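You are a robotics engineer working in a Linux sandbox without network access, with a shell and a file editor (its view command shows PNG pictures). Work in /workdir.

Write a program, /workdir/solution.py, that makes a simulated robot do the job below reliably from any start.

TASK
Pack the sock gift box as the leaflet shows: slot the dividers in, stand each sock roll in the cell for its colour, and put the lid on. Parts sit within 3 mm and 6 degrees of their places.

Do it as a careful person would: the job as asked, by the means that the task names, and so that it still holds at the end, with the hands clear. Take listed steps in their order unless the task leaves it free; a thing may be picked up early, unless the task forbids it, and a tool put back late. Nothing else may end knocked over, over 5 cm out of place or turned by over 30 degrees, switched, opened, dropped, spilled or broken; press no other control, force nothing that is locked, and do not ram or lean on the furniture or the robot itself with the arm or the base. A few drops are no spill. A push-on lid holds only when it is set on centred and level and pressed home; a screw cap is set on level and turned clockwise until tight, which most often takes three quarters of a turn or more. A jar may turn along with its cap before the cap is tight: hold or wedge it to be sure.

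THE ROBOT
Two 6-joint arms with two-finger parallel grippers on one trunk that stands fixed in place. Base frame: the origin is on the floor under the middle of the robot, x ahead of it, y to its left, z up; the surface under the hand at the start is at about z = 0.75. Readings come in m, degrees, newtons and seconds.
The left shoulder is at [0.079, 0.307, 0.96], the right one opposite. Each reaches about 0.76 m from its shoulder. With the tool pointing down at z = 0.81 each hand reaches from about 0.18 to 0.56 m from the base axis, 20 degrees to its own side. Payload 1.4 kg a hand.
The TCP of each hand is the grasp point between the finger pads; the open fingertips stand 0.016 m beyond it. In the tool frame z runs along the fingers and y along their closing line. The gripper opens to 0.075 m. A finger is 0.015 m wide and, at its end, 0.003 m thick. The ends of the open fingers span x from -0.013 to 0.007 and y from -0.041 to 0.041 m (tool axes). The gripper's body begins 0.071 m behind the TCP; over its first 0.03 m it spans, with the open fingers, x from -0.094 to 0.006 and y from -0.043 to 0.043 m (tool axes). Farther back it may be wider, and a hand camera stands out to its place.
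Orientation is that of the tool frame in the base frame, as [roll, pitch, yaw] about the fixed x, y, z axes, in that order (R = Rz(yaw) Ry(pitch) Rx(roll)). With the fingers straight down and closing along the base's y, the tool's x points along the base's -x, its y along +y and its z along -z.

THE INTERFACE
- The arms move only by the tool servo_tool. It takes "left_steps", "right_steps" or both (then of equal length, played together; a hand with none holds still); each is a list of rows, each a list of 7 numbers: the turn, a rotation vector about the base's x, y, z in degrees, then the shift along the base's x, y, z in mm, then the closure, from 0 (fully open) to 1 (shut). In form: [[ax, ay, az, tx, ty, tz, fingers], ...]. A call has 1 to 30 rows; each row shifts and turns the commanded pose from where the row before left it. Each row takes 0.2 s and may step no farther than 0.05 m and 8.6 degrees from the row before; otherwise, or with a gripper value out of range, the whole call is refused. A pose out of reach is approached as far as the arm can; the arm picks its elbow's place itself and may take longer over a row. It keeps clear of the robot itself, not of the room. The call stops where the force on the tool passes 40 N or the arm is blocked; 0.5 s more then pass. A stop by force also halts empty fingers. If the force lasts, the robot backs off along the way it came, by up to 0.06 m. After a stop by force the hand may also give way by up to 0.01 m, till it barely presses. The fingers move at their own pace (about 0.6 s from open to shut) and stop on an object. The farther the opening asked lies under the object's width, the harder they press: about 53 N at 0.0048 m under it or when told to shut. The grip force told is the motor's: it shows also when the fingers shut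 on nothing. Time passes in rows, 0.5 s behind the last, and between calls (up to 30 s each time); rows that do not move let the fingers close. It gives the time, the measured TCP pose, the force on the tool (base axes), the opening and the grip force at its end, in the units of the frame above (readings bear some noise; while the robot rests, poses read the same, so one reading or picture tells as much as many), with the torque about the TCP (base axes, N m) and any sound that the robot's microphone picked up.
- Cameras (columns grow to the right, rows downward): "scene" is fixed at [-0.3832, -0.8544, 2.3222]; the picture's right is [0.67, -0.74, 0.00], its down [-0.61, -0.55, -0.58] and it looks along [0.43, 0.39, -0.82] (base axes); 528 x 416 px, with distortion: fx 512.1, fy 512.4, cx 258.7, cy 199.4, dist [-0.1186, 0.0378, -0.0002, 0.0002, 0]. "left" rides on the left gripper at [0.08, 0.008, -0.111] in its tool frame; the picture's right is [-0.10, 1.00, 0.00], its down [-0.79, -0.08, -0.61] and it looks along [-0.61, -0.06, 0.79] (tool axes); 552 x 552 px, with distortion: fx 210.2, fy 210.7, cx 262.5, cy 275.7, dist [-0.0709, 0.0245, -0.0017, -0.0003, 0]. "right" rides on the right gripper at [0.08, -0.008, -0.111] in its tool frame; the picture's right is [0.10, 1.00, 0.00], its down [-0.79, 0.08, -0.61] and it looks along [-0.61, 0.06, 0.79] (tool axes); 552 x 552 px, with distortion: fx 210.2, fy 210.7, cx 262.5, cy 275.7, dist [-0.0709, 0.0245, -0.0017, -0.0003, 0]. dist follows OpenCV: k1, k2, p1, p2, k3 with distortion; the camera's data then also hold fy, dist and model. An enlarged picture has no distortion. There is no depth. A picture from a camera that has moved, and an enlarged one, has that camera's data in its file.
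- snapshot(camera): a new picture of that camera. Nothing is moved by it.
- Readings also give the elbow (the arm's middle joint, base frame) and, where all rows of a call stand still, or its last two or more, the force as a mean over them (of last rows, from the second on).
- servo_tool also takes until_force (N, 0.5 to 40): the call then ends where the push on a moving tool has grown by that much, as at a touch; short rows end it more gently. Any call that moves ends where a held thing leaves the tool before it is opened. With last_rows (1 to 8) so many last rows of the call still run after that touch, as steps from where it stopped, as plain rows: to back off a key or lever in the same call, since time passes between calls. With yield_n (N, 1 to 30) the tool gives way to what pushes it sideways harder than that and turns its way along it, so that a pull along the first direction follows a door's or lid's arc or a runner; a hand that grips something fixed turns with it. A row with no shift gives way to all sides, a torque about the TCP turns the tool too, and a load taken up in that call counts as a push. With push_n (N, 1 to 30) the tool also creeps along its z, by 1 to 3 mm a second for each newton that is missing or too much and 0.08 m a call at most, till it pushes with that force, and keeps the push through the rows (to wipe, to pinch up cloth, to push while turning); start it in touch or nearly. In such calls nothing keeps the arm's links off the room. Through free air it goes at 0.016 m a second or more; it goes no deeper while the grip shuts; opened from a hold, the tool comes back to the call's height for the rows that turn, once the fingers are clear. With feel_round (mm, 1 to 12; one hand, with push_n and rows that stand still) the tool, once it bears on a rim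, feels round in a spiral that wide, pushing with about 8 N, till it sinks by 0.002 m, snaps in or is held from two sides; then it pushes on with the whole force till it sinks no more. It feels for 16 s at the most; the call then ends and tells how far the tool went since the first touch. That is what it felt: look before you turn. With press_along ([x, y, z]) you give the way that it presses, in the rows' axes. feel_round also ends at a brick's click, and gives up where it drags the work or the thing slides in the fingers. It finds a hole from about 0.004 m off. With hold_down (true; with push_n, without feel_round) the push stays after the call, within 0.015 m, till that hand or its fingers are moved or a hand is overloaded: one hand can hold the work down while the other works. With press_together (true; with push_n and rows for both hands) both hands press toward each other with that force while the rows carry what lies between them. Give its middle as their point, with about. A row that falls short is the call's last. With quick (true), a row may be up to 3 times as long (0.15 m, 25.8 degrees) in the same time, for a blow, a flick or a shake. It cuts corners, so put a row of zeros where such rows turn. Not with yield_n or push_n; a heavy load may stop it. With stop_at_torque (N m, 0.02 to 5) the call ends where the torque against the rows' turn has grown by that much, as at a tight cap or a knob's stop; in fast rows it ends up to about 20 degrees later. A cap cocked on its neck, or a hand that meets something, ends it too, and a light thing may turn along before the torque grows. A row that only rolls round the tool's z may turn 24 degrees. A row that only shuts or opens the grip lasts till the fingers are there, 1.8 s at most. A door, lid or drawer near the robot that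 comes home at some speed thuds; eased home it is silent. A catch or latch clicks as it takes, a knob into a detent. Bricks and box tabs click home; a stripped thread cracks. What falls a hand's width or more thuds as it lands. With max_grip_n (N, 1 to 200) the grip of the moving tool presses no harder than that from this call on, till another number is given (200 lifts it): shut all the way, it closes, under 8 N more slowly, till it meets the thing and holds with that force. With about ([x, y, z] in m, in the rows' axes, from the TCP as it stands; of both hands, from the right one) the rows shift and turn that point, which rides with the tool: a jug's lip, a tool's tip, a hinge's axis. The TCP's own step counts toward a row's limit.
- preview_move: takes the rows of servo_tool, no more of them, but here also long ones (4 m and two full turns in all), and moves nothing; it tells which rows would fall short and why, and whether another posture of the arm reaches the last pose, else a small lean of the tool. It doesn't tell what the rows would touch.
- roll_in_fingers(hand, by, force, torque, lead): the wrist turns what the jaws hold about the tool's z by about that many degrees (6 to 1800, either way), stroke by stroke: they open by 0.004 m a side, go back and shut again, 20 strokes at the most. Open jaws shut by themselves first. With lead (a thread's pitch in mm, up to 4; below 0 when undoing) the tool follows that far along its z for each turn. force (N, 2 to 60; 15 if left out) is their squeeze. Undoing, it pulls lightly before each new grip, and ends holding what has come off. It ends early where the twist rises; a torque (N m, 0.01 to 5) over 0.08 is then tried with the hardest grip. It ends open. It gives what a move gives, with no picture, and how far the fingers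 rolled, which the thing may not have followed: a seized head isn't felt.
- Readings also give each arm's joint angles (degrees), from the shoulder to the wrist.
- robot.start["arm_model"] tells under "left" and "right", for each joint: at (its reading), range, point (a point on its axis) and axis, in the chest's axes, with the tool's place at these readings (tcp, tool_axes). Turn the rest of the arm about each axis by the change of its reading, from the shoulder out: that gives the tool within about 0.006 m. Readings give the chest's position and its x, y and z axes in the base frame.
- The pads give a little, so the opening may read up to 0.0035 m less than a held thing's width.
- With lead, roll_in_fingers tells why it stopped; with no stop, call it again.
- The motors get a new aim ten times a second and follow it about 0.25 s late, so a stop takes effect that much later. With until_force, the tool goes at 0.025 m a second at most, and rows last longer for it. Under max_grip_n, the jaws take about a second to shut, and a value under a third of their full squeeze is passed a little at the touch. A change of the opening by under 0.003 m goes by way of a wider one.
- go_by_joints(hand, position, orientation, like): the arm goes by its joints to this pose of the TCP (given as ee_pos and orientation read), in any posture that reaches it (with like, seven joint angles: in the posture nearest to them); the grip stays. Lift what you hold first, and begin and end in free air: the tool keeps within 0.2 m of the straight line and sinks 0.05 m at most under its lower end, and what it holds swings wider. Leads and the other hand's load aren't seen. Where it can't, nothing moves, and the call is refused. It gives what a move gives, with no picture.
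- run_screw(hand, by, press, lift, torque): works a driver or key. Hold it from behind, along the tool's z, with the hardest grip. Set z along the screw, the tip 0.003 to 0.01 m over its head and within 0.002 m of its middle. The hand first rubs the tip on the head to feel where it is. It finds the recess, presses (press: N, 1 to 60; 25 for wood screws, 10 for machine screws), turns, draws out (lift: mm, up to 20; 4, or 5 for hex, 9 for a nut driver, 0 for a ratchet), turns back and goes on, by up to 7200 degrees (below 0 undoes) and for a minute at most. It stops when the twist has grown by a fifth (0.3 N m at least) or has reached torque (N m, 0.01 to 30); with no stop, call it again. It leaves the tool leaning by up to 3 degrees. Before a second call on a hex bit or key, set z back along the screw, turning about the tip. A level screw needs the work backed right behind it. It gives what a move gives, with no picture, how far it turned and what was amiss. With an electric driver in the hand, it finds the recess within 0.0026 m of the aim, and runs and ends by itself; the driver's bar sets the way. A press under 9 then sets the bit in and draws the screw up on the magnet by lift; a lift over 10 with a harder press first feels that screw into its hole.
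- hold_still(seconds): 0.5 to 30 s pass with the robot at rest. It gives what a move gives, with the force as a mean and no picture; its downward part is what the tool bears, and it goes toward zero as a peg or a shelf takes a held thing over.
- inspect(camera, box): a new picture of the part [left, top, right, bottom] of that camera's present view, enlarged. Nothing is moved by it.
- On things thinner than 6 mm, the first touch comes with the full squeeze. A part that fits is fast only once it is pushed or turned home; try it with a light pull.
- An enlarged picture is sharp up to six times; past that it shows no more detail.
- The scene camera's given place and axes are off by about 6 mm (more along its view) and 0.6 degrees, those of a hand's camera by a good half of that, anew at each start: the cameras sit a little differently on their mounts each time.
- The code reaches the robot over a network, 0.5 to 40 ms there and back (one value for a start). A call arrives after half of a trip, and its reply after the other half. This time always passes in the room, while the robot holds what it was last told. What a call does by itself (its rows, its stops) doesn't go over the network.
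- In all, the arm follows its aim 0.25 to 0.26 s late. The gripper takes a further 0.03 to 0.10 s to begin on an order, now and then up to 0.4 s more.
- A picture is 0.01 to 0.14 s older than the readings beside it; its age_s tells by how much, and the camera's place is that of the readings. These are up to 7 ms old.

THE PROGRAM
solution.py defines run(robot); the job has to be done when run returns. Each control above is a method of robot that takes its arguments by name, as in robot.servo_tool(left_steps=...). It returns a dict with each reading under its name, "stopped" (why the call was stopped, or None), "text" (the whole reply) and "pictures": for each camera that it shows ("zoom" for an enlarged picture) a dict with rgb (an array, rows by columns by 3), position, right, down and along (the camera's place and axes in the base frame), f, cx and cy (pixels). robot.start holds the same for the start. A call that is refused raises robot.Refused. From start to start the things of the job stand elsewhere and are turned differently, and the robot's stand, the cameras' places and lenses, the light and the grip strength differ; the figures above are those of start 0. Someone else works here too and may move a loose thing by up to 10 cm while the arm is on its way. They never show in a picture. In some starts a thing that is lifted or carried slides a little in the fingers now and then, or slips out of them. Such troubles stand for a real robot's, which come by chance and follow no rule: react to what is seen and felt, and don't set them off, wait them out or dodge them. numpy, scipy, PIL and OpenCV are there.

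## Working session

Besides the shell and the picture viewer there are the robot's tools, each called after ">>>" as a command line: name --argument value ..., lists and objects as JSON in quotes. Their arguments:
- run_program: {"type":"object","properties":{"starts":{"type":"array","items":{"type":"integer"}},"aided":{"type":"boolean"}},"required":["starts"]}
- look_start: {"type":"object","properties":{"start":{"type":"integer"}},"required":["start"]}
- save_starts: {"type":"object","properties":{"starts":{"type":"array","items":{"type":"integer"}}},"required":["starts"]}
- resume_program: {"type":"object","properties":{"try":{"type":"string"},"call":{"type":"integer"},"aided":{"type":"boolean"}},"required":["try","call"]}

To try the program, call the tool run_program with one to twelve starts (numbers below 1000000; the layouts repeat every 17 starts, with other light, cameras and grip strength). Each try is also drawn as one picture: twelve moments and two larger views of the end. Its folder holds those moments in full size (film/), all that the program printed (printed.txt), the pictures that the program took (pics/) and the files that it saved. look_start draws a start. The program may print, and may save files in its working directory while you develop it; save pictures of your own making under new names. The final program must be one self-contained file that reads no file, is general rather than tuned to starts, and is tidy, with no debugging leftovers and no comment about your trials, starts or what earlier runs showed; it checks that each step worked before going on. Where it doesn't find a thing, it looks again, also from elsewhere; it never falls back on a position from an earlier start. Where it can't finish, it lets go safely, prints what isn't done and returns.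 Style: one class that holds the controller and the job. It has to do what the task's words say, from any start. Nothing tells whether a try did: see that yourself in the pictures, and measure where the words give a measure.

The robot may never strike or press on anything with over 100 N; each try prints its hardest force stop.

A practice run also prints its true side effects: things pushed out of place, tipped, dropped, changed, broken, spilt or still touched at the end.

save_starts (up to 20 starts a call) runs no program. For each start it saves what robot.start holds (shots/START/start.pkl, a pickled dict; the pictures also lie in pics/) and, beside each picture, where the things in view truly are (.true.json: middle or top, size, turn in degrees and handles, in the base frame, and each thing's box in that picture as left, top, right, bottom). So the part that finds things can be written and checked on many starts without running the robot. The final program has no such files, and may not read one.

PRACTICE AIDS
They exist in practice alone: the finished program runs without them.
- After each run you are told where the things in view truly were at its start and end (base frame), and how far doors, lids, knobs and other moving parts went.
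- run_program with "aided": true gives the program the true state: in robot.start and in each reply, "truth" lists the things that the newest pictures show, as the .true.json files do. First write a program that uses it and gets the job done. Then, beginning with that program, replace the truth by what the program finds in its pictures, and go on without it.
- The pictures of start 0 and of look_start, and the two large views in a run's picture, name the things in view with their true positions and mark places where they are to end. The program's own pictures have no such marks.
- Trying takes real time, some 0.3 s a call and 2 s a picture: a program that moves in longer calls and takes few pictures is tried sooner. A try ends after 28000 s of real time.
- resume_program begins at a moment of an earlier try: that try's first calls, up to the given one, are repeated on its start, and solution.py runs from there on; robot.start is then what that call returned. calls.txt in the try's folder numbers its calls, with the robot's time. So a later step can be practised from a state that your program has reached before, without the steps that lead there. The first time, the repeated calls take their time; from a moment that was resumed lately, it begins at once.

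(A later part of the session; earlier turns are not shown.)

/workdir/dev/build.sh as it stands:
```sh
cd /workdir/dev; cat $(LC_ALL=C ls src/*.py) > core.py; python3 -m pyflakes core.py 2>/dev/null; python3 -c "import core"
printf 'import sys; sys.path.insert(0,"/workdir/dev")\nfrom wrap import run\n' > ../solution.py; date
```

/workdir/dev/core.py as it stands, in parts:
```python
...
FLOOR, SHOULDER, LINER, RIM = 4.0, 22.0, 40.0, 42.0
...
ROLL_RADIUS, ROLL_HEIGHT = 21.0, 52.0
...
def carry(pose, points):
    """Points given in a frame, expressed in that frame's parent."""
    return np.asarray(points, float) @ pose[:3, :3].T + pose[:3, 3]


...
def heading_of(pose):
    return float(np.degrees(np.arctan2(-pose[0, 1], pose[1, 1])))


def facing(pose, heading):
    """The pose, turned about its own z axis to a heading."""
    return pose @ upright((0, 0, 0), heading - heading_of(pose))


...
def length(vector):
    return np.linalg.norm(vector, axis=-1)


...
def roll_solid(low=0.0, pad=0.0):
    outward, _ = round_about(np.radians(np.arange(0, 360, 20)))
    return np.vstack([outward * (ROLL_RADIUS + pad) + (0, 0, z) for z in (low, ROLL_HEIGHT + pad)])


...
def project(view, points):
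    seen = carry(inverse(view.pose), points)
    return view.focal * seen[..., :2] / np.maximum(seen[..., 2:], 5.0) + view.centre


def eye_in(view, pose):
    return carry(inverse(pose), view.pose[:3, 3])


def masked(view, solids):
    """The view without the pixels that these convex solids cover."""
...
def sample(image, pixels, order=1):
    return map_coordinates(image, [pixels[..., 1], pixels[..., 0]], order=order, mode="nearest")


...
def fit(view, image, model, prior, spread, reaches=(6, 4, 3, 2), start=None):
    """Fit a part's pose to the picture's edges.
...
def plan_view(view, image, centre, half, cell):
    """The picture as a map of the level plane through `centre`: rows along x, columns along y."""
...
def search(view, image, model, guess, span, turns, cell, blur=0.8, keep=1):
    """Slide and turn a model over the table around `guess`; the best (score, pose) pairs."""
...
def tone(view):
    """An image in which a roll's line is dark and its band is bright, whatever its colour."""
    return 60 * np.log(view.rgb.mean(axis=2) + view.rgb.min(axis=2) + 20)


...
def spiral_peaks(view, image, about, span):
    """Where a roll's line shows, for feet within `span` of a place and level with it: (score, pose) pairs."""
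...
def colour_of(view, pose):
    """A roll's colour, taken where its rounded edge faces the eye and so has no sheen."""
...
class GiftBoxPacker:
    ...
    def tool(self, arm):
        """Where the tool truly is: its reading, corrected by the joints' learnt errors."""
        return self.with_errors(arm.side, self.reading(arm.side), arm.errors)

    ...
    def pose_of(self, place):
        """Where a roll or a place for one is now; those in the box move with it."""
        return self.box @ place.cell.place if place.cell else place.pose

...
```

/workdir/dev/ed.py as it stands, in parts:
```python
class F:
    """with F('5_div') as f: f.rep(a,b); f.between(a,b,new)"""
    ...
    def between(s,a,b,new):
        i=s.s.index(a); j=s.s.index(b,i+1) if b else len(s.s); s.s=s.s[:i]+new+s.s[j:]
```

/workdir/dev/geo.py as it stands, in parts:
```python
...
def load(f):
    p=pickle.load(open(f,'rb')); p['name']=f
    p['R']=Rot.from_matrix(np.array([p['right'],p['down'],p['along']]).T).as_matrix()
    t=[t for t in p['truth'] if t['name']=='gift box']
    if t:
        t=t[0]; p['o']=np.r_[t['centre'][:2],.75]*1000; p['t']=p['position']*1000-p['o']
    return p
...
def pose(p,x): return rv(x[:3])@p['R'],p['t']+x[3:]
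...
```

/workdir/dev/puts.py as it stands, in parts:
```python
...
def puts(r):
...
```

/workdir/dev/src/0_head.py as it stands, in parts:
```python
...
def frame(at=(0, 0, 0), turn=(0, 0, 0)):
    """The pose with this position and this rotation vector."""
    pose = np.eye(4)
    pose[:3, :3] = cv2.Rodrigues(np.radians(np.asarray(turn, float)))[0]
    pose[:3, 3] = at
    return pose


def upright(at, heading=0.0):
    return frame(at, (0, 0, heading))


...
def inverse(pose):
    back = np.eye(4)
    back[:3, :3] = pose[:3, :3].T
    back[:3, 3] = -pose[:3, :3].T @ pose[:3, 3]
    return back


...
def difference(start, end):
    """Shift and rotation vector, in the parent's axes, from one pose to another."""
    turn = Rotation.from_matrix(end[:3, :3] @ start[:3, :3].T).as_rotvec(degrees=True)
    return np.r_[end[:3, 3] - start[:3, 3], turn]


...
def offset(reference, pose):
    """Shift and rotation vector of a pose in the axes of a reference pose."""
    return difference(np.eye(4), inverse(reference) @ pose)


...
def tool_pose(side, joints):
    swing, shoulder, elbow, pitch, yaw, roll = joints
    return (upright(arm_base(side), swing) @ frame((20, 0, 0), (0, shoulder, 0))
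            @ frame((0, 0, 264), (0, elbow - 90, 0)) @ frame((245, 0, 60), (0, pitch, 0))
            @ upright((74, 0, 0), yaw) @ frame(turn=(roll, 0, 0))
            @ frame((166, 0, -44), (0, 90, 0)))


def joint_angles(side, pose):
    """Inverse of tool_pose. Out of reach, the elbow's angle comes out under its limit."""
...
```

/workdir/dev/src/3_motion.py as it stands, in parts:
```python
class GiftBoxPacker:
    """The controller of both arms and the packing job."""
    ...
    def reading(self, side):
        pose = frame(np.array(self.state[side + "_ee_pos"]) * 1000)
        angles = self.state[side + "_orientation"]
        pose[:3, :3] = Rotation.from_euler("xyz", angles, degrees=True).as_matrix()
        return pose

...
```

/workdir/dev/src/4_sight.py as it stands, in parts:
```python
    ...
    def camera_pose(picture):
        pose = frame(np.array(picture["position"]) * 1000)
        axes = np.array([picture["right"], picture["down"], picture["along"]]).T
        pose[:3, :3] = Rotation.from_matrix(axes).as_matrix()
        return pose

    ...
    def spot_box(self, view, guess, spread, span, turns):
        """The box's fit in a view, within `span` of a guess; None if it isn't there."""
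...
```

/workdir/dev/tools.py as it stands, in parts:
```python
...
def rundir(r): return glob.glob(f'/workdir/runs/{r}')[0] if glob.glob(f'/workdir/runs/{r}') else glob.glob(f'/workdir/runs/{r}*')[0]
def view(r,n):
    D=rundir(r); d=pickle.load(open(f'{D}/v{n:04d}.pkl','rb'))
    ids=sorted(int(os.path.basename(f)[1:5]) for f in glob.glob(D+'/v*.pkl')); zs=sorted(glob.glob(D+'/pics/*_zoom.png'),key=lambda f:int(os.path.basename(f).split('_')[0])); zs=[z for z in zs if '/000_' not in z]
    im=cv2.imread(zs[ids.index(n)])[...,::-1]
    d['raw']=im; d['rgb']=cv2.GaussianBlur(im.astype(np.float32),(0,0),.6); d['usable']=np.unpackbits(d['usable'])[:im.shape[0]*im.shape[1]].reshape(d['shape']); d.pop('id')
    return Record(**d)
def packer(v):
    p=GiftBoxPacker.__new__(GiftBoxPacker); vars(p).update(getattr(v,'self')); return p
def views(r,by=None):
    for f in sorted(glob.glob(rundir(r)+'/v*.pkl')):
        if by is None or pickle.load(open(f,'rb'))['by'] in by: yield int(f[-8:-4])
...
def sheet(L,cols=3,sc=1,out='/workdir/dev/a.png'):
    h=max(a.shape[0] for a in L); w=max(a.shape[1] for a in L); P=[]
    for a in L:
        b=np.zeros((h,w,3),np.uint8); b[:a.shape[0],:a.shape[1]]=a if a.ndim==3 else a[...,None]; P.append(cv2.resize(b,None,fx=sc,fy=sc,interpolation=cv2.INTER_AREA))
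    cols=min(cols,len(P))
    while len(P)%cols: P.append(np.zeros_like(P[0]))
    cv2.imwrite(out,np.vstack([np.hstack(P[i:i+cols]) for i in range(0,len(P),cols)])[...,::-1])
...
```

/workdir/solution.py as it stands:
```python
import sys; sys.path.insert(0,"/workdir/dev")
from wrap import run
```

View /workdir/dev/a.png

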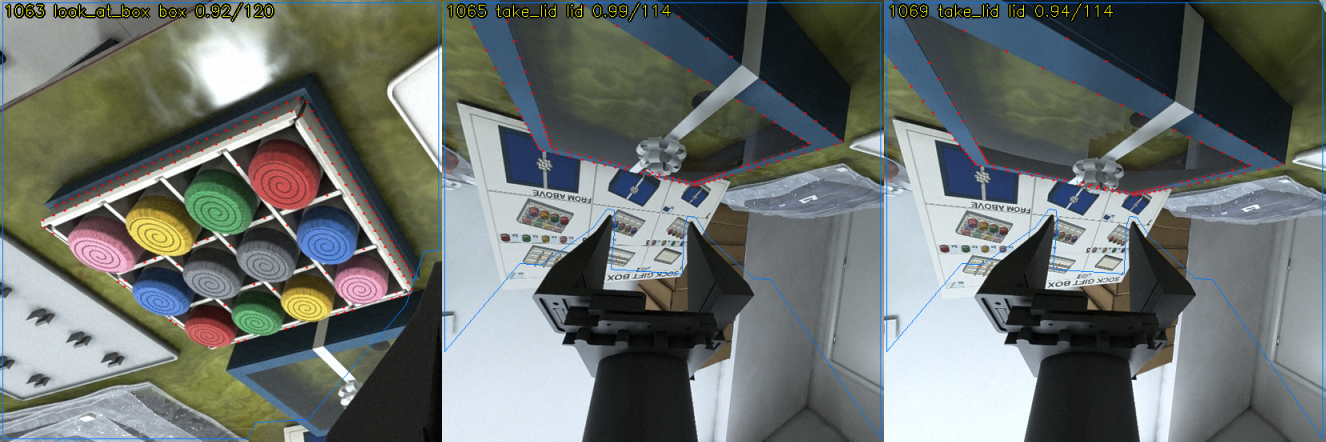

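```bash
cd /workdir/dev; cat evalbox.py; ./lg 017_start39 | grep -n "move\|stood\|judged" | sed -n 7,9p; ./lg 017_start39 385 425 -v | cut -c1-125
```

```text
from tools import *
import re
def truth_box(T):
    b=[x for x in T if x['name']=='gift box'][0]
    return upright((*np.array(b['centre'][:2])*1000,750),b['yaw']+90)
def truth_rel(T,name,near):
    if not any(x['name']=='gift box' for x in T): return None
    R=[carry(inverse(truth_box(T)),np.array(x['centre'])*1000) for x in T if name in x['name']]
    if not R: return None
    r=min(R,key=lambda r:length(r-near)); return r if length(r-near)<9 else None
def held_of(a):
    from scipy.spatial.transform import Rotation as Ro
    m=roll_solid(-2,2); R=Ro.align_vectors(a.load-a.load.mean(0),m-m.mean(0))[0].as_matrix(); H=np.eye(4); H[:3,:3]=R; H[:3,3]=a.load.mean(0)-R@m.mean(0); return H
def puts(runs):
  for r in runs:
    L=open(rundir(r)+'/log.txt').read()
    if '>> fill_cells' not in L: continue
    first=int(re.search(r'#(\d+) >> fill_cells',L)[1]); tr=[int(n) for n in re.findall(r'^#(\d+) track',L,re.M)]; hl=[int(n) for n in re.findall(r'^#(\d+) held',L,re.M)]
    for n in map(int,re.findall(r'^#(\d+) stood',L,re.M)):
        h=[t for t in hl if t<n][-1]
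        for k,m in enumerate([t for t in tr if h<t<n][-2:]):
            v=view(r,m); p=packer(v); a=p.arms[v.side]
            c=carry(p.tool(a),a.load.mean(0)); t=truth_rel(v.truth,'roll',carry(inverse(p.box),c))
            if t is None: continue
            yield Record(r=r,n=m,k=k,h=h,t=t,held=held_of(a))
if __name__=='__main__':
  S=list(puts([f'013_start{s}' for s in (19,21,23,24,30,32,33)])); pickle.dump(S,open('/tmp/put.pkl','wb')); print(len(S))
100:#353 move left blue [402.6 343.7] to blue [381.2 -79.] tilt 22 7.27 -39.72 3.9 
107:#387 stood [-0.1 -0.6 -0.9 -0.4 -0.2 0.1] 
108:#392 judged blue [0.9 1.5 -0.8 0.2 -0.2 -0.] 
 #385 t423.7 l n2 d [-0.3 0.4 0.9] at [389.1 -75.5 812.1] F [-0.8,0.5,0.3] op 40.6 g 28.5 
 #386 t424.6 l n2 d [-0.2 0.6 0.8] at [388. -73.4 812.3] F [-0.7,0.9,-0.9] op 40.6 g 28.3 
 #386 TRUE blue [391,-73,780] y11 t0 
 #387 t425.6 l n2 d [0.7 -1.1 0.6] at [389. -74.2 812.8] F [-0.7,1.5,-0.6] op 40.6 g 28.3 
 #387 TRUE blue [391,-74,781] y11 t0 
#387 stood [-0.1 -0.6 -0.9 -0.4 -0.2 0.1] 
 #388 t426.3 l n1 d [-0.4 0.6 0.8] at [388.2 -75. 813.3] F [2.0,-1.1,-1.3] op 40.6 g 28.2 
 #389 t427.2 l n1 d [0. 0. 0.] at [389.1 -74.2 813.] F [0.1,-0.6,-0.2] op 48.6 g 0.0 
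 #389 TRUE blue [391,-74,780] y11 t0 
 #390 t429.0 l n6 d [0. 0. 49.2] at [388.3 -73.1 856.6] F [-0.7,0.8,-1.2] op 48.6 g 0.0 
#391 box [0. -0.5 0.4 0. -0.1 -0.1] 0.98 113 [0.1 0.1 0.1 0.1 0.1 0.1] 
#392 judged blue [0.9 1.5 -0.8 0.2 -0.2 -0.] 
#392 >> carry_roll . 
#392 move left yellow [398.5 414.9] to yellow [436. 21.8] tilt 22 18.75 -46.5 3.77 
#392 >> take_roll . 
 #393 t433.7 l n18 d [10.1 493.2 -1.9] at [398.7 420.6 864.4] F [1.0,0.0,-0.2] op 53.6 g 0.2 
#394 hover [-0.3 0.2 0.4 0.3 0.1 -0.] 
 #395 t434.9 l n3 d [0.1 -1.4 -12.] at [398.4 419.7 851.1] F [-0.2,0.7,0.1] op 53.6 g 0.0 
#396 hover [0.3 -0.9 -0.1 -0. -0. 0.] 
 #397 t436.2 l n3 d [0.7 -1.4 -12.] at [399.3 418.3 838.8] F [-0.8,0.5,-0.1] op 53.6 g 0.1 
 #398 t437.4 l n3 d [0. -0.2 -12.] at [400.3 416.3 825.3] F [-1.7,-0.7,0.5] op 53.6 g 0.1 
 #399 t438.5 l n3 d [-0.7 1.4 -12.] at [398.4 417.4 812.2] F [-1.1,-0.3,-0.3] op 53.6 g 0.0 
 #400 t439.4 l n2 d [0.8 0.5 -2.] at [400.1 418.3 812.1] F [-0.9,-0.1,0.6] op 53.6 g 0.0 
 #401 t440.4 l n2 d [-0.5 -0.2 -1.9] at [399.7 417.9 809.5] F [-1.8,0.0,0.0] op 53.6 g 0.0 
 #402 t441.3 l n1 d [0. 0. 0.] at [400.1 417.8 809.2] F [0.4,0.1,0.3] op 46.6 g 0.1 
 #403 t443.4 l n6 d [0. 0. 0.] at [399.4 418.6 808.8] F [0.5,0.1,0.8] op 40.2 g 27.8 
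 #404 t445.0 l n5 d [0. 0. 26.6] at [397.3 417.3 830.7] F [-0.1,-0.1,-1.1] op 40.2 g 27.1 
#405 held [-0.2 0. 1. 0. -0.2 0.] 0.97 40.2 
#405 >> put_roll . . 
 #406 t448.8 l n16 d [42.4 -391. 44.5] at [441.1 29.2 881.8] F [-0.5,0.1,-0.5] op 40.2 g 26.7 
#407 box [-1.2 0.6 -1.3 0.2 0.4 -0.1] 0.97 138 [0.1 0.1 0.1 0.1 0.2 0.] 
#408 held [-0. -0. 0. -0. -0. -0.] 1.0 40.2 
#408 guide [0.6 -2.5 -24. 0.2 0.3 -0.3] 
 #409 t450.2 l n3 d [0.3 -2. -12.] at [442.1 26.6 871.6] F [-0.1,1.1,0.3] op 40.2 g 27.3 
#410 box [-0.8 -0.7 -0.2 0. 0. -0.1] 0.98 139 [0.1 0.1 0.1 0.1 0.1 0.] 
#410 guide [-1.1 -0.7 -14. 0.3 0.5 -0.3] 
 #411 t451.5 l n3 d [-1. -0.5 -12.] at [441.1 26.5 859.8] F [0.8,-0.4,0.7] op 40.2 g 27.5 
#412 box [0.2 0.1 0. -0.1 0. -0.] 0.97 138 [0.1 0.1 0.1 0.1 0.1 0.] 
#412 guide [0.1 -0.4 -2.2 0. 0.1 -0.] 
 #413 t452.8 l n3 d [-0.2 -0.2 -12.] at [440.9 26.3 847.] F [-0.1,1.0,0.1] op 40.2 g 27.2 
 #414 t453.9 l n3 d [0. -0.1 -12.] at [440.7 25.8 835.3] F [1.0,0.4,0.0] op 40.2 g 27.2 
 #415 t455.1 l n3 d [0.2 0.3 -12.] at [442. 25.9 822.6] F [3.2,-1.3,0.4] op 40.2 g 27.2 
#416 box [1. 0.8 -0. 0.1 -0.1 0.3] 0.95 128 [0.1 0.1 0.1 0.1 0.1 0.] 
 #417 t456.2 l n2 d [-0.1 0.9 -8.] at [440.9 26. 814.4] F [0.1,0.6,0.2] op 40.2 g 27.0 
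 #418 t457.1 l n2 d [0.8 0.8 -3.7] at [441.4 26.8 811.1] F [1.4,0.7,1.3] op 40.2 g 27.0 
#418 stood [0.4 0.2 -1.5 -0.2 0.2 0.2] 
 #419 t457.8 l n1 d [-0.7 0.8 3.5] at [441.1 27.4 810.8] F [0.6,-0.3,-0.8] op 40.2 g 26.9 
 #420 t458.8 l n1 d [0. 0. 0.] at [440. 28. 809.8] F [0.3,-1.3,0.4] op 49.3 g 0.0 
 #421 t460.5 l n6 d [0. 0. 47.7] at [439.8 28.1 854.4] F [0.5,0.6,-1.0] op 49.3 g 0.0 
#422 box [-0.8 -0.1 -0.5 0.2 0.2 -0.1] 0.99 144 [0.1 0.1 0.1 0.1 0.1 0.] 
#423 judged yellow [-0.1 1.5 -0.3 0. -0.1 -0.] 
#423 >> carry_roll . 
#423 move left pink [471.8 273.3] to pink [330.3 -77.9] tilt 22 -3.71 -44.42 3.9 
#423 >> take_roll . 
 #424 t463.7 l n11 d [31.5 252.4 0.5] at [473.8 279.1 863.8] F [1.1,0.7,0.2] op 54.2 g 0.1 
#425 hover [-2.6 4.1 0.6 0.8 -0.3 0.] 
```

```bash
cd /workdir/dev; cat > t.py <<'E'
from tools import *
import re
np.set_printoptions(precision=3,suppress=True)
for r in ('017_start39','017_start45'):
    D=rundir(r); E={'left':[],'right':[]}; prev=None
    L=open(D+'/log.txt').read(); B={int(n):np.array(v.split(),float) for n,v in re.findall(r'^#(\d+) box \[(.*?)\]',L,re.M)}
    rec={}
    for n in views(r):
        d=Record(**pickle.load(open(f'{D}/v{n:04d}.pkl','rb'))); p=packer(d); s=d.side
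        j=np.array(p.state[s+'_joint angles']); 
        if prev is None: print(j,joint_angles(s,p.reading(s)),[k for k in p.state]); prev=1
        q=joint_angles(s,p.reading(s)); rec[n]=(s,j,q,p.reading(s))
        E[s].append(np.r_[j,q])
    for s in E:
        A=np.array(E[s]); print(s,A[5].round(2),A[40].round(2))
    pickle.dump((rec,B),open(f'/tmp/{r}.pkl','wb'))
E
python3 t.py; python3 - <<'E'
import json,glob
f=sorted(glob.glob('/workdir/runs/017_start39/pics/*.json'))[20]; print(f,open(f).read()[:600])
E
```

```text
[23.  35.4  0.  56.4 77.6 91.7 10.9] [23.068 35.493 56.421 77.622 -1.729 10.882] ['stopped', 'clock', 'left_ee_pos', 'left_orientation', 'left_force', 'left_mean force', 'left_torque', 'left_opening', 'left_grip_force', 'left_joint angles', 'left_elbow', 'right_ee_pos', 'right_orientation', 'right_force', 'right_mean force', 'right_torque', 'right_opening', 'right_grip_force', 'right_joint angles', 'right_elbow', "right joints allow a turn about the tool's z of", 'chest position', 'chest axes', 'truth']
left [-18.1   30.9    0.    63.2   75.3   86.6   -9.1   18.06  30.96  63.12  75.33  -3.44   9.11] [ 39.1   43.7    0.    71.7   42.1   83.8  -11.   -39.07  43.79  71.72  42.05  -6.24  11.02]
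right [-14.9   30.     0.    63.7   71.7   89.6  -10.5  -14.83  29.97  63.75  71.61   0.43 -10.48] [34.5  30.5   0.   95.   43.9  95.9  31.4  34.48 30.5  95.02 43.86 -5.86 31.37]
[23.  35.6  0.  56.2 78.1 91.6 11. ] [23.005 35.694 56.097 78.123 -1.579 11.029] ['stopped', 'clock', 'left_ee_pos', 'left_orientation', 'left_force', 'left_mean force', 'left_torque', 'left_opening', 'left_grip_force', 'left_joint angles', 'left_elbow', 'right_ee_pos', 'right_orientation', 'right_force', 'right_mean force', 'right_torque', 'right_opening', 'right_grip_force', 'right_joint angles', 'right_elbow', "right joints allow a turn about the tool's z of", 'chest position', 'chest axes', 'truth']
left [-17.8   30.6    0.    63.6   77.1   88.6  -10.2   17.77  30.59  63.78  76.94  -1.38  10.25] [ 47.9   64.4    0.    49.6   22.8   90.4   -2.   -47.93  64.47  49.51  22.77   0.4    2.02]
right [-17.2   29.8    0.    65.7   74.3   85.4   -9.   -17.21  29.89  65.66  74.34   4.55  -8.98] [29.1  56.    0.   52.4  63.   91.8  29.1  29.06 56.04 52.45 62.87 -1.76 29.12]
/workdir/runs/017_start39/pics/060_zoom.json {"position": [0.4192, -0.106, 0.9239], "right": [-0.9851, -0.1438, -0.0945], "down": [-0.1654, 0.6384, 0.7517], "along": [-0.0478, 0.7561, -0.6527], "f": 285.0, "cx": 194.9, "cy": 388.8, "age_s": 0.023}
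```

```bash
cd /workdir/dev; cat > t.py <<'E'
from tools import *
import re,json
np.set_printoptions(precision=2,suppress=True)
for r in ('017_start39','017_start45'):
    rec,B=pickle.load(open(f'/tmp/{r}.pkl','rb')); D=rundir(r)
    ids=sorted(rec); zs=sorted(glob.glob(D+'/pics/*_zoom.json'),key=lambda f:int(os.path.basename(f).split('_')[0])); st=pickle.load(open(D+'/start.pkl','rb'))
    def fk(s,j):
        q=np.delete(j,2).astype(float); q[4]=90-q[4]
        if s=='left': q*=(-1,1,1,1,-1,-1)
        return tool_pose(s,q)
    cam={n:GiftBoxPacker.camera_pose(json.load(open(z))) for n,z in zip(ids,zs)}
    M={}
    for s in ('left','right'):
        R=[inverse(rec[n][3])@cam[n] for n in ids if rec[n][0]==s]; o=np.array([offset(R[0],x) for x in R]); M[s]=R[0]@frame(np.median(o,0)[:3],np.median(o,0)[3:])
    d1={n:difference(fk(rec[n][0],rec[n][1]),rec[n][3]) for n in ids}; d2={n:difference(cam[n]@inverse(M[rec[n][0]]),rec[n][3]) for n in ids}
    A=np.array(list(d1.values())); C=np.array(list(d2.values())); print('reading-fk',A.mean(0),A.std(0)); print('reading-cam',C.std(0),'fk-cam',(A-C).std(0))
    P=[n for n in B if n-2 in B and n in rec and n-2 in rec and rec[n][0]==rec[n-2][0] and np.abs(B[n]).max()<3]
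    Y=np.array([B[n] for n in P]); print(len(P),'raw',Y.std(0))
    for name,d in (('fk',d1),('cam',d2)):
        X=np.array([d[n]-d[n-2] for n in P]); print(name,(Y-X).std(0),'slope',(X*Y).sum(0)/(X*X).sum(0))
E
python3 t.py
```

```text
reading-fk [ 0.08 -0.03 -0.25 -0.   -0.01  0.  ] [0.24 0.25 0.28 0.04 0.05 0.05]
reading-cam [0.32 0.25 0.24 0.04 0.03 0.03] fk-cam [0.35 0.37 0.32 0.04 0.05 0.05]
33 raw [0.7  0.57 0.42 0.15 0.11 0.12]
fk [0.69 0.62 0.57 0.14 0.13 0.11] slope [0.58 0.05 0.02 0.98 0.05 0.98]
cam [0.59 0.52 0.45 0.13 0.12 0.11] slope [ 1.39  0.78  0.36  2.06 -0.3   1.42]
reading-fk [ 0.07 -0.   -0.3   0.    0.01  0.  ] [0.23 0.28 0.29 0.04 0.05 0.05]
reading-cam [0.29 0.28 0.21 0.03 0.04 0.03] fk-cam [0.32 0.37 0.3  0.04 0.05 0.04]
32 raw [0.57 0.42 0.3  0.15 0.13 0.11]
fk [0.53 0.47 0.54 0.15 0.13 0.09] slope [0.64 0.25 0.05 0.5  0.43 0.62]
cam [0.43 0.45 0.39 0.14 0.13 0.09] slope [ 1.21  0.41 -0.01  1.03  1.07  1.12]
```

```bash
cd /workdir/dev; for a in "46 357 368" "46 947 990" "43 581 590" "45 600 609" "48 301 310"; do set -- $a; echo == $1; ./lg 017_start$1 $2 $3 -v | grep -v ">>\|judged" | sed 's/ g [0-9.]* $//; s/ t[0-9.]* / /' | cut -c1-110 | head -24 | tr '\n' '|'; echo; done
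```

```text
== 46
#357 move right red [449.2 -220.3] to red [449.2 -220.3] tilt 22 11.58 11.58 3.7 | #358 r n5 d [3. 0.5 1.] at [438.4 -231. 855.9] F [-0.1,-0.2,0.6] op 49.8|#359 hover [-1.7 -1.3 -0.9 0. -0.2 0.] | #360 r n3 d [-2.7 -1.1 -12.] at [435.2 -231. 845.5] F [0.4,0.1,0.1] op 49.8|#361 hover [8. 2.1 -7.7 -0.1 -0.4 -0.] | #362 r n2 d [5.9 0.7 -10.2] at [439.7 -230.1 833.3] F [0.0,0.0,-0.6] op 49.8| #363 r n2 d [2.3 -0.1 1.9] at [441.9 -230.7 834.] F [-1.6,-0.7,0.8] op 49.8|#364 hover [-1.8 -0.2 2. 0.4 0.3 0.] | #365 r n3 d [-0.7 -0.1 -12.] at [442.3 -230.3 824.7] F [-0.7,0.1,1.2] op 49.8| #366 r n3 d [-1.1 -0.4 -12.] at [440.9 -230.8 812.5] F [0.1,-0.1,-0.4] op 49.8| #367 r n3 d [-0.1 0. -12.] at [440.3 -230.9 803.4] F [0.0,-0.4,3.2] op 49.8|#367 move right red [449.2 -220.3] to red [449.2 -220.3] tilt 22 11.58 11.58 3.2 | #368 r n6 d [-3.6 0.9 56.3] at [436.7 -231.9 857.] F [1.1,0.6,0.6] op 49.8|
== 46
#947 move right red [275.8 291.5] to red [345.2 -62.6] tilt 36 69.95 49.77 3.04 | #948 l n25 d [-130.2 571.5 89.5] at [258.4 503.3 948.] F [1.6,-0.1,0.4] op 48.5| #949 r n30 d [104.7 724.7 -68.6] at [344.8 216.6 880.5] F [-2.9,-6.6,-1.4] op 54.5| #950 r n9 d [-66.7 56.7 -33.6] at [276.9 271.1 848.4] F [-0.2,-1.5,0.3] op 54.5|#952 hover [-4.2 0.7 7.3 -0.7 1.9 0.1] | #953 r n2 d [-2.6 2.8 -4.8] at [274.9 275.9 844.6] F [0.9,3.5,-0.2] op 54.5| #954 r n2 d [-1. -1.1 -1.] at [274.5 274.3 841.5] F [0.6,2.9,0.6] op 54.5|#956 hover [-8.8 -5.1 3.5 2.2 5.3 -0.1] | #957 r n2 d [-3.6 -5.7 6.1] at [266.2 268.7 839.] F [0.7,2.3,-0.3] op 54.5| #958 r n2 d [2.9 -1.2 8.5] at [270.5 267.4 849.7] F [1.5,4.8,0.4] op 54.5|#960 hover [10.7 9.2 -7.9 -3.1 -4.3 -0.2] | #961 r n3 d [3.1 5.1 -11.] at [274.9 273.4 847.5] F [2.3,3.4,1.7] op 54.5| #962 r n2 d [-0.2 0.2 -8.7] at [275.5 273.3 839.]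 F [1.4,4.4,1.2] op 54.5| #965 r n30 d [53. -748.4 103.2] at [329.9 -472.6 935.1] F [-0.5,0.7,-0.1] op 54.5| #966 r n6 d [-89.8 -33.2 9.8] at [239.4 -506.5 948.8] F [0.0,0.8,-0.5] op 54.5| #967 l n7 d [61.4 -88.2 30.7] at [314.3 415.1 977.8] F [-1.0,0.7,-0.8] op 0.0|#971 rolls (red [268. 293.]) |#971 move right red [268.3 293.2] to red [345.2 -62.6] tilt 36 70.65 49.77 3.04 | #972 l n7 d [-61.4 88.2 -30.7] at [255.5 501.1 950.8] F [1.2,1.0,0.3] op 0.0| #973 r n30 d [99.1 726.5 -68.3] at [335.5 216.6 883.6] F [0.0,3.5,1.2] op 54.5| #974 r n9 d [-67.2 55.9 -37.6] at [269.8 276.7 851.9] F [0.7,0.5,0.3] op 54.5| #977 r n30 d [58.3 -748.8 93.3] at [333.2 -472.1 933.6] F [2.7,-1.9,1.0] op 54.5| #978 r n6 d [-90.1 -33.5 9.9] at [242.8 -510.6 942.9] F [1.7,-0.7,-0.5] op 54.5| #979 l n7 d [61.4 -88.2 30.7] at [320.2 415. 977.8] F [-0.1,-0.4,-0.9] op 0.0|
== 43
#581 move left yellow [336.7 328.8] to yellow [384.4 -202.5] tilt 32 5.94 -47.15 3.46 | #582 r n16 d [-218.7 -374.4 89.6] at [271. -508.5 949.2] F [1.4,-0.2,-0.2] op 48.5| #583 l n10 d [88. -170.9 -98.4] at [319.7 341.3 854.3] F [0.0,1.0,0.2] op 54.3|#584 hover [-3.4 -3. -4.2 0.1 -0. 0.] | #585 l n3 d [-2.6 -3.2 -12.] at [317.8 338.2 841.6] F [-0.2,0.8,0.3] op 54.3| #585 TRUE yellow [412,369,776] y135 | #586 l n2 d [-1. -0.6 -4.2] at [316.2 337.4 837.5] F [-0.1,0.7,0.4] op 54.3|#588 move left yellow [425.8 350.6] to yellow [384.4 -202.5] tilt 32 7.88 -47.15 3.46 | #589 l n7 d [91.4 28.8 10.7] at [407.2 364.6 850.] F [-0.1,-0.1,1.4] op 54.3|#590 hover [0.4 3.1 0.1 0.4 0.7 -0.] |
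== 45
#600 move left pink [497.5 115.5] to pink [544.7 -33.3] tilt 32 -22.87 -44.51 3.5 | #601 r n17 d [-230.4 -375.9 90.5] at [259.5 -504.9 945.1] F [1.4,0.0,-0.3] op 49.2| #602 l n17 d [248.7 -383.6 -93.4] at [490.9 124.3 858.7] F [0.3,-0.5,-0.8] op 53.6| #602 TRUE pink [536,158,780] y-92 | #603 TRUE pink [539,162,780] y-92 | #604 TRUE pink [550,176,780] y-92 |#604 move left pink [553.7 164.9] to pink [544.7 -33.3] tilt 32 -15.31 -44.51 3.5 | #605 l n7 d [57.3 49. -2.3] at [549.4 173.7 856.1] F [-1.4,0.5,-0.9] op 53.6| #605 TRUE pink [561,189,780] y-92 |#606 hover [13.1 18.1 0.5 -0.1 -1.6 -0.] | #607 l n3 d [8.2 15.3 -12.] at [556.8 189.7 844.8] F [-0.2,-0.2,0.7] op 53.6| #608 l n2 d [2.1 2.4 -1.] at [558.2 191.6 842.3] F [0.8,0.5,0.0] op 53.6| #609 l n2 d [1. 0.9 1.5] at [558.4 193.1 842.2] F [0.4,0.7,1.5] op 53.6|
== 48
#301 move left blue [357.9 350.9] to blue [350.3 -74.4] tilt 22 9.69 -42.22 3.9 | #302 l n16 d [-47.6 416.4 -2.9] at [349.1 350.5 857.8] F [-0.9,-0.5,0.8] op 53.6|#303 hover [0.3 -1.7 -1.3 -0.8 0.9 0.] | #304 l n3 d [-1.1 -1.1 -12.] at [347.4 349.3 845.5] F [-0.2,0.2,0.7] op 53.6| #304 TRUE blue [414,343,780] y48 | #305 l n2 d [0.3 -0.1 -3.1] at [347.4 349.4 842.5] F [0.1,-0.6,1.5] op 53.6|#307 move left blue [381.2 414.5] to blue [350.3 -74.4] tilt 22 19.62 -42.22 3.9 | #308 l n6 d [25.3 63.3 15.6] at [371.2 412.7 861.6] F [-0.7,0.3,1.3] op 53.6|#309 hover [-0.9 0.4 -1.7 -0.1 -0.1 -0.] | #310 l n3 d [-0.9 0.1 -12.] at [371.7 413. 849.1] F [0.2,-0.7,0.1] op 53.6|
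```

```bash
cd /workdir/dev; ./lg 017_start46 979 1030 | cut -c1-120 | head -20; rm -f a.png; python3 tools.py 017_start46 4 0.8 951 952 956 975
```

```text
#983 rolls (red [269. 293.]) 
#983 >> carry_roll . 
#983 move right red [268.6 293.3] to red [345.2 -62.6] tilt 36 70.63 49.77 3.04 
#983 >> take_roll . 
#988 hover [2.2 -0.8 10.9 -0.6 0.8 0.1] 
#992 >> carry_roll . 
#992 move left red [271.8 292.5] to red [345.2 -62.6] tilt 27 67.97 -41.82 2.52 
#992 >> take_roll . 
#996 hover [0.4 -0.2 -5.3 1.4 -5.4 0.1] 
#999 hover [-0.3 -0.5 0.6 0.6 -0. 0.1] 
#1007 held [0.4 -0.1 0.1 -0.1 0.7 0.] 1.0 40.5 
#1007 >> put_roll . . 
#1010 held [0. 0. -0. 0. 0. 0.] 1.0 40.5 
#1023 stood [0.1 -0.3 0. 0.1 0. -0.1] 
#1028 judged red [1.6 1.2 -0.8 -0.5 -0.1 0.] 
#1028 >> check_rolls 
```

View /workdir/dev/a.png

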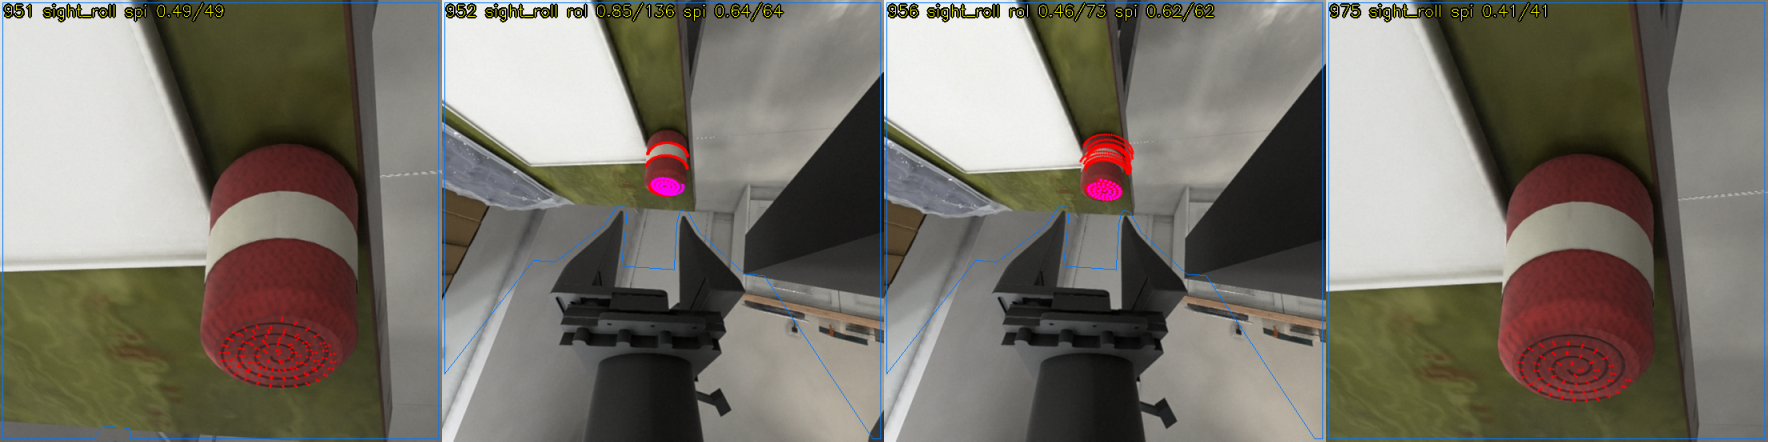

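```bash
cd /workdir/dev; cat ed.py; python3 - <<'E'
from ed import F
with F('2b_rollsight') as f:
    f.between('def spot_rolls(','def spot_lid(','''def fit_roll(view, image, model, prior, spread, start=None):
    """Fit a roll's pose; the larger it is in the picture, the softer its edges and the wider the search."""
    scale = max(view.focal / length(eye_in(view, prior) - (0, 0, ROLL_HEIGHT)) / 2.5, 1)
    return fit(view, 2 * np.sqrt(scale) * image, model, prior, spread, (4 * scale, 3 * scale, 3, 2.5), start)


def spot_rolls(view, about, span):
    """The upright rolls whose feet are within `span` of a place and about level with it."""
    image, eye, spread = tone(view), view.pose[:3, 3], (14, 14, 7, 2, 2, 10)
    step = max(0.1 * (eye[2] - about[2] - ROLL_HEIGHT), 3.0)
    levels = step * np.arange(-round(11 / step), round(11 / step) + 1)
    peaks = [peak for level in levels for peak in spiral_peaks(view, image, about + (0, 0, level), span)]
    rolls, untaken = [], view
    for _, guess in sorted(peaks, key=lambda peak: -peak[0]):
        ray = carry(guess, (0, 0, ROLL_HEIGHT)) - eye
        if not sample(untaken.usable, project(view, [eye + ray]), order=0):
            continue
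        top = fit_roll(view, image, spiral_edges, guess, spread)
        if top.support > 0.6:
            whole = max((fit_roll(view, image, roll_edges, guess, spread, frame(share * ray) @ top.pose)
                         for share in (0, 0.035, -0.035, 0.07, -0.07)), key=weight_of)
            rolls.append(Record(pose=whole.pose, colour=colour_of(view, whole.pose)))
            untaken = masked(untaken, [carry(whole.pose, roll_solid(ROLL_HEIGHT - 4))])
    return sorted(rolls, key=lambda roll: length(roll.pose[:2, 3] - about[:2]))


def spot_packed_roll(view, place):
    """The pose of the roll that stands on a cell's floor, from the line on its top; None if it doesn't show."""
    image = tone(view)
    for _, guess in spiral_peaks(view, image, place[:3, 3], 8):
        top = fit_roll(view, image, spiral_edges, facing(place, heading_of(guess)), (14, 14, 0.2, 1, 1, 10), guess)
        if top.support > 0.6 and top.count > 50:
            return top.pose
    return None


''')
E
cp core.py /tmp/core_old.py; bash build.sh; grep -c "def spot_lid" core.py; cat > t.py <<'E'
from tools import *
import sys,re,time; sys.path.insert(0,'/tmp'); import core_old as O, core as C
def near(v):
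    p=packer(v); a=p.arms[v.side]; c=v.pose@np.r_[(np.array(v.rgb.shape[1::-1])/2-v.centre)/v.focal,1,0]; e=v.pose[:3,3]; q=e+c[:3]*(785-e[2])/c[2]
    return p,min(p.rolls,key=lambda r:length(p.pose_of(r)[:2,3]-p.tool(a)[:2,3]))
for n in (951,952,955,956,959,960,963,975,976):
    v=view('017_start46',n); p,r=near(v); at=p.pose_of(r)[:3,3]
    print(n,[[s.pose[:3,3].round(1) for s in M.spot_rolls(v,at,45)] for M in (O,C)])
D=[];T=[0,0]
for r_ in ('017_start36','017_start40','017_start42','017_start47','017_start39'):
    L=open(rundir(r_)+'/log.txt').read().split('>> check_rolls')[0]
    H=set(map(int,re.findall(r'#(\d+) hover \[',L)))
    for n in views(r_,['sight_roll']):
        if n not in H: continue
        v=view(r_,n); p,r=near(v); at=p.pose_of(r)[:3,3]
        if r.cell: continue
        S=[]
        for k,M in enumerate((O,C)): t=time.time(); S.append(M.spot_rolls(v,at,45)); T[k]+=time.time()-t
        if len(S[0])!=len(S[1]): print(r_,n,'count',len(S[0]),len(S[1]))
        if S[0] and S[1]:
            d=difference(S[0][0].pose,S[1][0].pose); D.append(d)
            if length(d[:3])>1.5: print(r_,n,d)
print(len(D),np.std(D,0),T)
E
python3 t.py
```

```text
class F:
    """with F('5_div') as f: f.rep(a,b); f.between(a,b,new)"""
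    def __init__(s,n): s.p=f'/workdir/dev/src/{n}.py'
    def __enter__(s): s.s=open(s.p).read(); return s
    def __exit__(s,t,*a):
        if t is None: open(s.p,'w').write(s.s)
    def rep(s,a,b):
        assert s.s.count(a)==1,(s.s.count(a),a); s.s=s.s.replace(a,b)
    def between(s,a,b,new):
        i=s.s.index(a); j=s.s.index(b,i+1) if b else len(s.s); s.s=s.s[:i]+new+s.s[j:]
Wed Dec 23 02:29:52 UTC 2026
1
951 [[], []]
952 [[], [array([272.7, 295. , 753.4])]]
955 [[], []]
956 [[array([263.7, 289.7, 760.2])], [array([266.8, 296. , 756.4])]]
959 [[], []]
960 [[array([272.8, 291.9, 758.5])], [array([272.9, 291.8, 758.6])]]
963 [[], []]
975 [[], []]
976 [[array([262.2, 288.2, 759.6])], [array([262.5, 289.3, 759.1])]]
017_start40 402 count 1 2
017_start40 517 count 1 2
017_start42 693 [-3.33 -5.51  5.32 -0.93  0.56 37.34]
017_start47 263 [-4.32 -5.87  3.53 -1.14  1.52 15.31]
017_start39 425 count 1 2
100 [0.55 0.8  0.65 0.18 0.19 5.09] [7.732930898666382, 9.315484762191772]
```

```bash
cd /workdir/dev; cat > t2.py <<'E'
from tools import *
def near(v):
    p=packer(v); a=p.arms[v.side]
    return p,min(p.rolls,key=lambda r:length(p.pose_of(r)[:2,3]-p.tool(a)[:2,3]))
for r_,n in (('017_start46',951),('017_start46',975),('017_start42',693),('017_start47',263)):
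    v=view(r_,n); p,r=near(v); at=p.pose_of(r)[:3,3]; im=tone(v); print(n,at,v.pose[:3,3],v.focal,v.rgb.shape)
    for lev in (-14,-7,0,7,14,21):
        for sc,g in spiral_peaks(v,im,at+(0,0,lev),45):
            t=fit_roll(v,im,spiral_edges,g,(14,14,7,2,2,10)); t2=fit_roll(v,im,spiral_edges,g,(14,14,7,4,4,30)); w=fit_roll(v,im,roll_edges,g,(14,14,7,4,4,30),t2.pose)
            print('  ',lev,round(sc,2),g[:3,3],round(heading_of(g)),t.support,t2.support,difference(g,t2.pose).round(1),round(w.support,2),w.pose[:3,3].round(1))
E
python3 t2.py
```

```text
951 [275.83 291.53 750.52] [223.58 158.12 894.34] 743.2 (552, 552, 3)
   0 0.45 [270.93 303.43 750.52] 160 0.59 0.57 [ 0.6 -6.7  3.8 -0.9 -2.9 15.2] 0.54 [271.  295.  755.7]
   7 0.48 [267.43 292.23 757.52] -138 0.6 0.57 [  2.9   0.6  -0.8  -0.3  -3.  -18.1] 0.54 [270.7 295.  755.6]
   14 0.49 [263.93 283.83 764.52] 143 0.56 0.54 [ 3.3  1.6 -1.3 -1.2 -3.   7.9] 0.54 [269.7 289.8 760.8]
   21 0.44 [260.43 272.88 771.52] -126 0.45 0.41 [  0.6  -7.3   2.4  -3.5  -2.9 -23.8] 0.32 [258.8 261.5 776.3]
975 [268.35 293.18 746.81] [218.07 161.99 894.98] 720.2 (552, 552, 3)
   7 0.47 [269.05 300.18 753.81] 47 0.41 0.53 [-1.1 -8.7  5.1 -1.5 -2.  38.2] 0.48 [270.1 289.9 760. ]
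   14 0.51 [265.55 289.81 760.81] 139 0.58 0.53 [ 1.6 -3.   1.3 -0.9 -3.3 10.3] 0.51 [269.  289.8 760.3]
   21 0.5 [261.35 278.86 767.81] -159 0.51 0.53 [  1.8  -1.5  -0.4  -1.7  -2.9 -25.7] 0.36 [263.5 277.1 767.4]
693 [381.06 135.58 758.28] [321.38  44.25 921.31] 653.7 (552, 552, 3)
   -14 0.69 [386.66 148.18 744.28] -168 0.62 0.18 [-3.4 -5.2  7.2  0.5 -0.8 67.2] 0.64 [382.1 142.2 753.4]
   -7 0.82 [383.16 142.58 751.28] -116 0.98 0.96 [-4.  -5.8  7.8  0.7 -0.6 57.2] 0.98 [379.2 136.8 758.7]
   0 0.76 [379.66 136.98 758.28] -57 0.99 0.99 [-0.4  0.1  0.4  0.9 -0.2  4.3] 0.98 [379.2 136.8 758.8]
   7 0.7 [375.46 130.68 765.28] 0 0.98 1.0 [  4.    6.5  -6.4   1.2   0.1 -50.5] 0.99 [379.1 136.8 758.9]
   14 0.52 [371.96 125.08 772.28] 68 0.58 0.41 [ -2.1  -4.7   2.7  -2.5  -0.2 -42.9] 0.18 [367.3 115.5 780.4]
263 [424.64 197.98 757.05] [352.81  86.23 893.56] 656.2 (552, 552, 3)
   -14 0.47 [437.24 136.38 743.05] -168 0.5833333333333334 0.5974025974025974 [-6.2 -3.   7.6  1.2 -1.5 42.9] 0.59 [428.6 130.8 754.6]
   -14 0.61 [439.34 216.88 743.05] 51 0.56 0.78 [ -8.8 -13.2  10.    0.2  -0.5  66.8] 0.55 [423.7 193.  760.9]
   -7 0.48 [429.54 136.38 750.05] 139 0.27956989247311825 0.2872340425531915 [-1.6 -1.6  3.7  0.5 -1.4 22.2] 0.27 [427.  132.8 757.3]
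   -7 0.73 [433.04 207.78 750.05] 111 0.85 0.83 [ -7.  -11.5   8.6   0.1  -1.   67.5] 0.96 [426.  197.2 757.9]
   0 0.7 [426.74 197.98 757.05] 171 0.98 0.97 [ 0.6  1.  -0.1  1.  -0.6 25.7] 0.96 [426.  197.2 757.9]
   7 0.5 [421.14 188.88 764.05] -119 0.97 0.99 [  5.6   9.3  -6.4   1.3  -0.  -37.2] 0.96 [426.  197.1 758. ]
```

```bash
cd /workdir/dev; grep -o "#[0-9]* TRUE.*" ../runs/017_start46/log.txt | grep -o "^#[0-9]*\|red \[[0-9]*,[0-9][0-9][0-9],[0-9]*\] y[-0-9]* t[0-9]*\|red \[[0-9]*, [0-9][0-9][0-9], [0-9]*\] y[-0-9]* t[0-9]*" | grep -B1 red | grep -v "^--" | tr '\n' ' ' | cut -c1-1500; rm -f a.png; python3 - <<'E'
from tools import *
L=[]
for r,n,c in (('017_start46',951,(270,294,809)),('017_start42',693,(379.2,136.8,810.8))):
    v=view(r,n); f,_=plan_view(v,tone(v),np.array(c,float),(150,150),.17); L.append(cv2.normalize(f,None,0,255,cv2.NORM_MINMAX).astype(np.uint8))
sheet(L,2)
E
```

```text
#1 red [269, 283, 778] y4 t9 red [320, 220, 780] y-70 t0 #302 red [269, 283, 778] y3 t9 red [319, 220, 780] y-70 t0 #303 red [318, 218, 797] y-70 t1 #622 red [269, 283, 778] y3 t8 #1005 red [269, 284, 778] y3 t8 #1006 red [265, 285, 799] y3 t8 
```

View /workdir/dev/a.png

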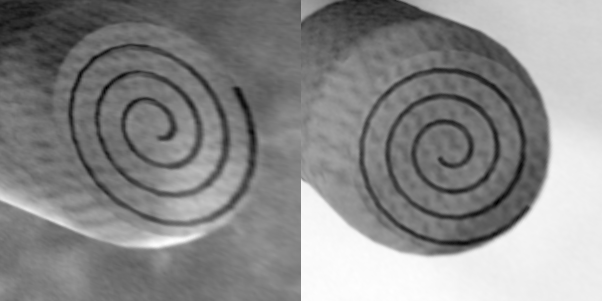

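```bash
cd /workdir/dev; python3 - <<'E'
from ed import F
with F('2b_rollsight') as f:
    f.between('def spot_rolls(','def spot_packed_roll(','''def fit_loose_roll(view, image, guess):
    """The fit of a roll whose top shows where a guess has it. It may be nearer or farther, or lean."""
    spread, top = (14, 14, 7, 4, 4, 40), frame((0, 0, ROLL_HEIGHT))
    best = fit_roll(view, image, spiral_edges, guess, spread)
    if best.support < 0.85:
        leaning = [best.pose @ top @ frame(turn=(*lean, turn)) @ inverse(top)
                   for lean in ((7, 0), (-7, 0), (0, 7), (0, -7)) for turn in (-30, 30)]
        best = max(best, *(fit_roll(view, image, spiral_edges, guess, spread, start) for start in leaning),
                   key=weight_of)
    ray = eye_in(view, best.pose @ top)
    return max((fit_roll(view, image, roll_edges, guess, spread, best.pose @ frame(share * ray))
                for share in (0, 0.035, -0.035, 0.07, -0.07) if best.support > 0.6), key=weight_of, default=None)


def spot_rolls(view, about, span):
    """The upright rolls whose feet are within `span` of a place and about level with it."""
    image = tone(view)
    step = max(0.1 * (view.pose[2, 3] - about[2] - ROLL_HEIGHT), 3.0)
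    levels = step * np.arange(-round(11 / step), round(11 / step) + 1)
    peaks = [peak for level in levels for peak in spiral_peaks(view, image, about + (0, 0, level), span)]
    rolls, untaken = [], view
    for _, guess in sorted(peaks, key=lambda peak: -peak[0]):
        if sample(untaken.usable, project(view, carry(guess, [(0, 0, ROLL_HEIGHT)])), order=0):
            found = fit_loose_roll(view, image, guess)
            if found is not None:
                rolls.append(Record(pose=found.pose, colour=colour_of(view, found.pose)))
                untaken = masked(untaken, [carry(found.pose, roll_solid(ROLL_HEIGHT - 4))])
    return sorted(rolls, key=lambda roll: length(roll.pose[:2, 3] - about[:2]))


''')
E
bash build.sh; sed -i 's/\[s.pose\[:3,3\].round(1) for/[(s.pose[:3,3].round(1),round(lean_of(s.pose))) for/' t.py; python3 t.py
cat > judge.py <<'E'
from tools import *
from evalbox import *
import sys
O=pickle.load(open('/tmp/puts.pkl','rb')); R=[]; miss=0
for o in O:
    if o.t is None or not o.first: continue
    r='017_start'+o.r; L=open(rundir(r)+'/log.txt').read(); n=min(k for k in map(int,re.findall(r'#(\d+) judged',L)) if k>o.stn)
    nb=max(k for k in map(int,re.findall(r'#(\d+) box ',L)) if k<n)
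    vb=view(r,nb); p=packer(vb); b=p.spot_box(vb,p.box,(8,8,4,1.5,1.5,3),12,(-2,0,2))
    if b is None: continue
    v=view(r,nb+1); box=v.pose@inverse(vb.pose)@b.pose; place=box@upright((*o.cell,FLOOR)); q=spot_packed_roll(v,place)
    if q is None: miss+=1; print('miss',r,n,o.tilt); continue
    top=carry(inverse(place)@q,(0,0,52))[:2]; e=eye_in(v,place)-(0,0,52); u=e[:2]/length(e[:2]); d=top-o.t[:2]
    R.append((np.degrees(np.arctan2(length(e[:2]),e[2])),d@u,np.cross(np.r_[u,0],np.r_[d,0])[2],*d,*o.cell,*offset(place,q)[:3],*top))
R=np.array(R); print(len(R),miss)
for lo,hi in ((0,30),(30,45),(45,55),(55,65),(65,90)):
    S=R[(R[:,0]>lo)&(R[:,0]<=hi)]
    if len(S): print(lo,len(S),S[:,1:5].mean(0),S[:,1:5].std(0),'z',S[:,9].mean().round(2))
print('vs cell',np.polyfit(R[:,5],R[:,3],1),np.polyfit(R[:,6],R[:,4],1)*(100,1))
E
python3 puts.py 017 >/dev/null; python3 judge.py
```

```text
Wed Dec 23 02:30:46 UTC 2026
951 [[], [(array([269.3, 289.3, 760.6]), 4)]]
952 [[], [(array([271.5, 290.1, 759.5]), 7)]]
955 [[], []]
956 [[(array([263.7, 289.7, 760.2]), 2)], [(array([271.2, 291.2, 760.1]), 7)]]
959 [[], [(array([270.8, 289.3, 761.1]), 4)]]
960 [[(array([272.8, 291.9, 758.5]), 6)], [(array([272.9, 289.9, 759.1]), 7)]]
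963 [[], []]
975 [[], [(array([272.1, 292.1, 758.2]), 8)]]
976 [[(array([262.2, 288.2, 759.6]), 3)], [(array([269.8, 286.5, 759.6]), 7)]]
017_start40 402 count 1 2
017_start40 517 count 1 2
017_start40 585 count 1 2
017_start40 588 count 1 2
017_start42 329 count 2 3
017_start42 693 [-3.42 -5.66  6.78 -0.09 -0.75 61.52]
017_start47 263 [-3.61 -4.78  3.58 -0.14 -0.08 77.1 ]
017_start47 332 count 2 3
017_start47 800 [-0.12  0.11  1.5   0.98 -1.4  46.02]
017_start39 280 [-0.24 -0.02  1.52  1.22 -1.42 49.13]
017_start39 355 [-0.63  0.2   1.67  1.07 -0.96 39.81]
017_start39 425 count 1 2
100 [ 0.54  0.75  0.82  0.37  0.36 16.42] [7.399285554885864, 10.247987270355225]
147 0
30 30 [ 0.14 -0.28 -0.17  0.28] [0.53 0.65 0.5  0.66] z -0.07
45 64 [ 0.19 -0.21 -0.14  0.25] [0.66 0.45 0.61 0.51] z -0.07
55 43 [ 0.26 -0.08 -0.17  0.22] [1.1  0.5  0.82 0.9 ] z -0.08
65 10 [ 0.41 -0.13 -0.19  0.41] [0.92 0.77 0.44 1.11] z -0.07
vs cell [-0.   -0.14] [-0.25  0.24]
```

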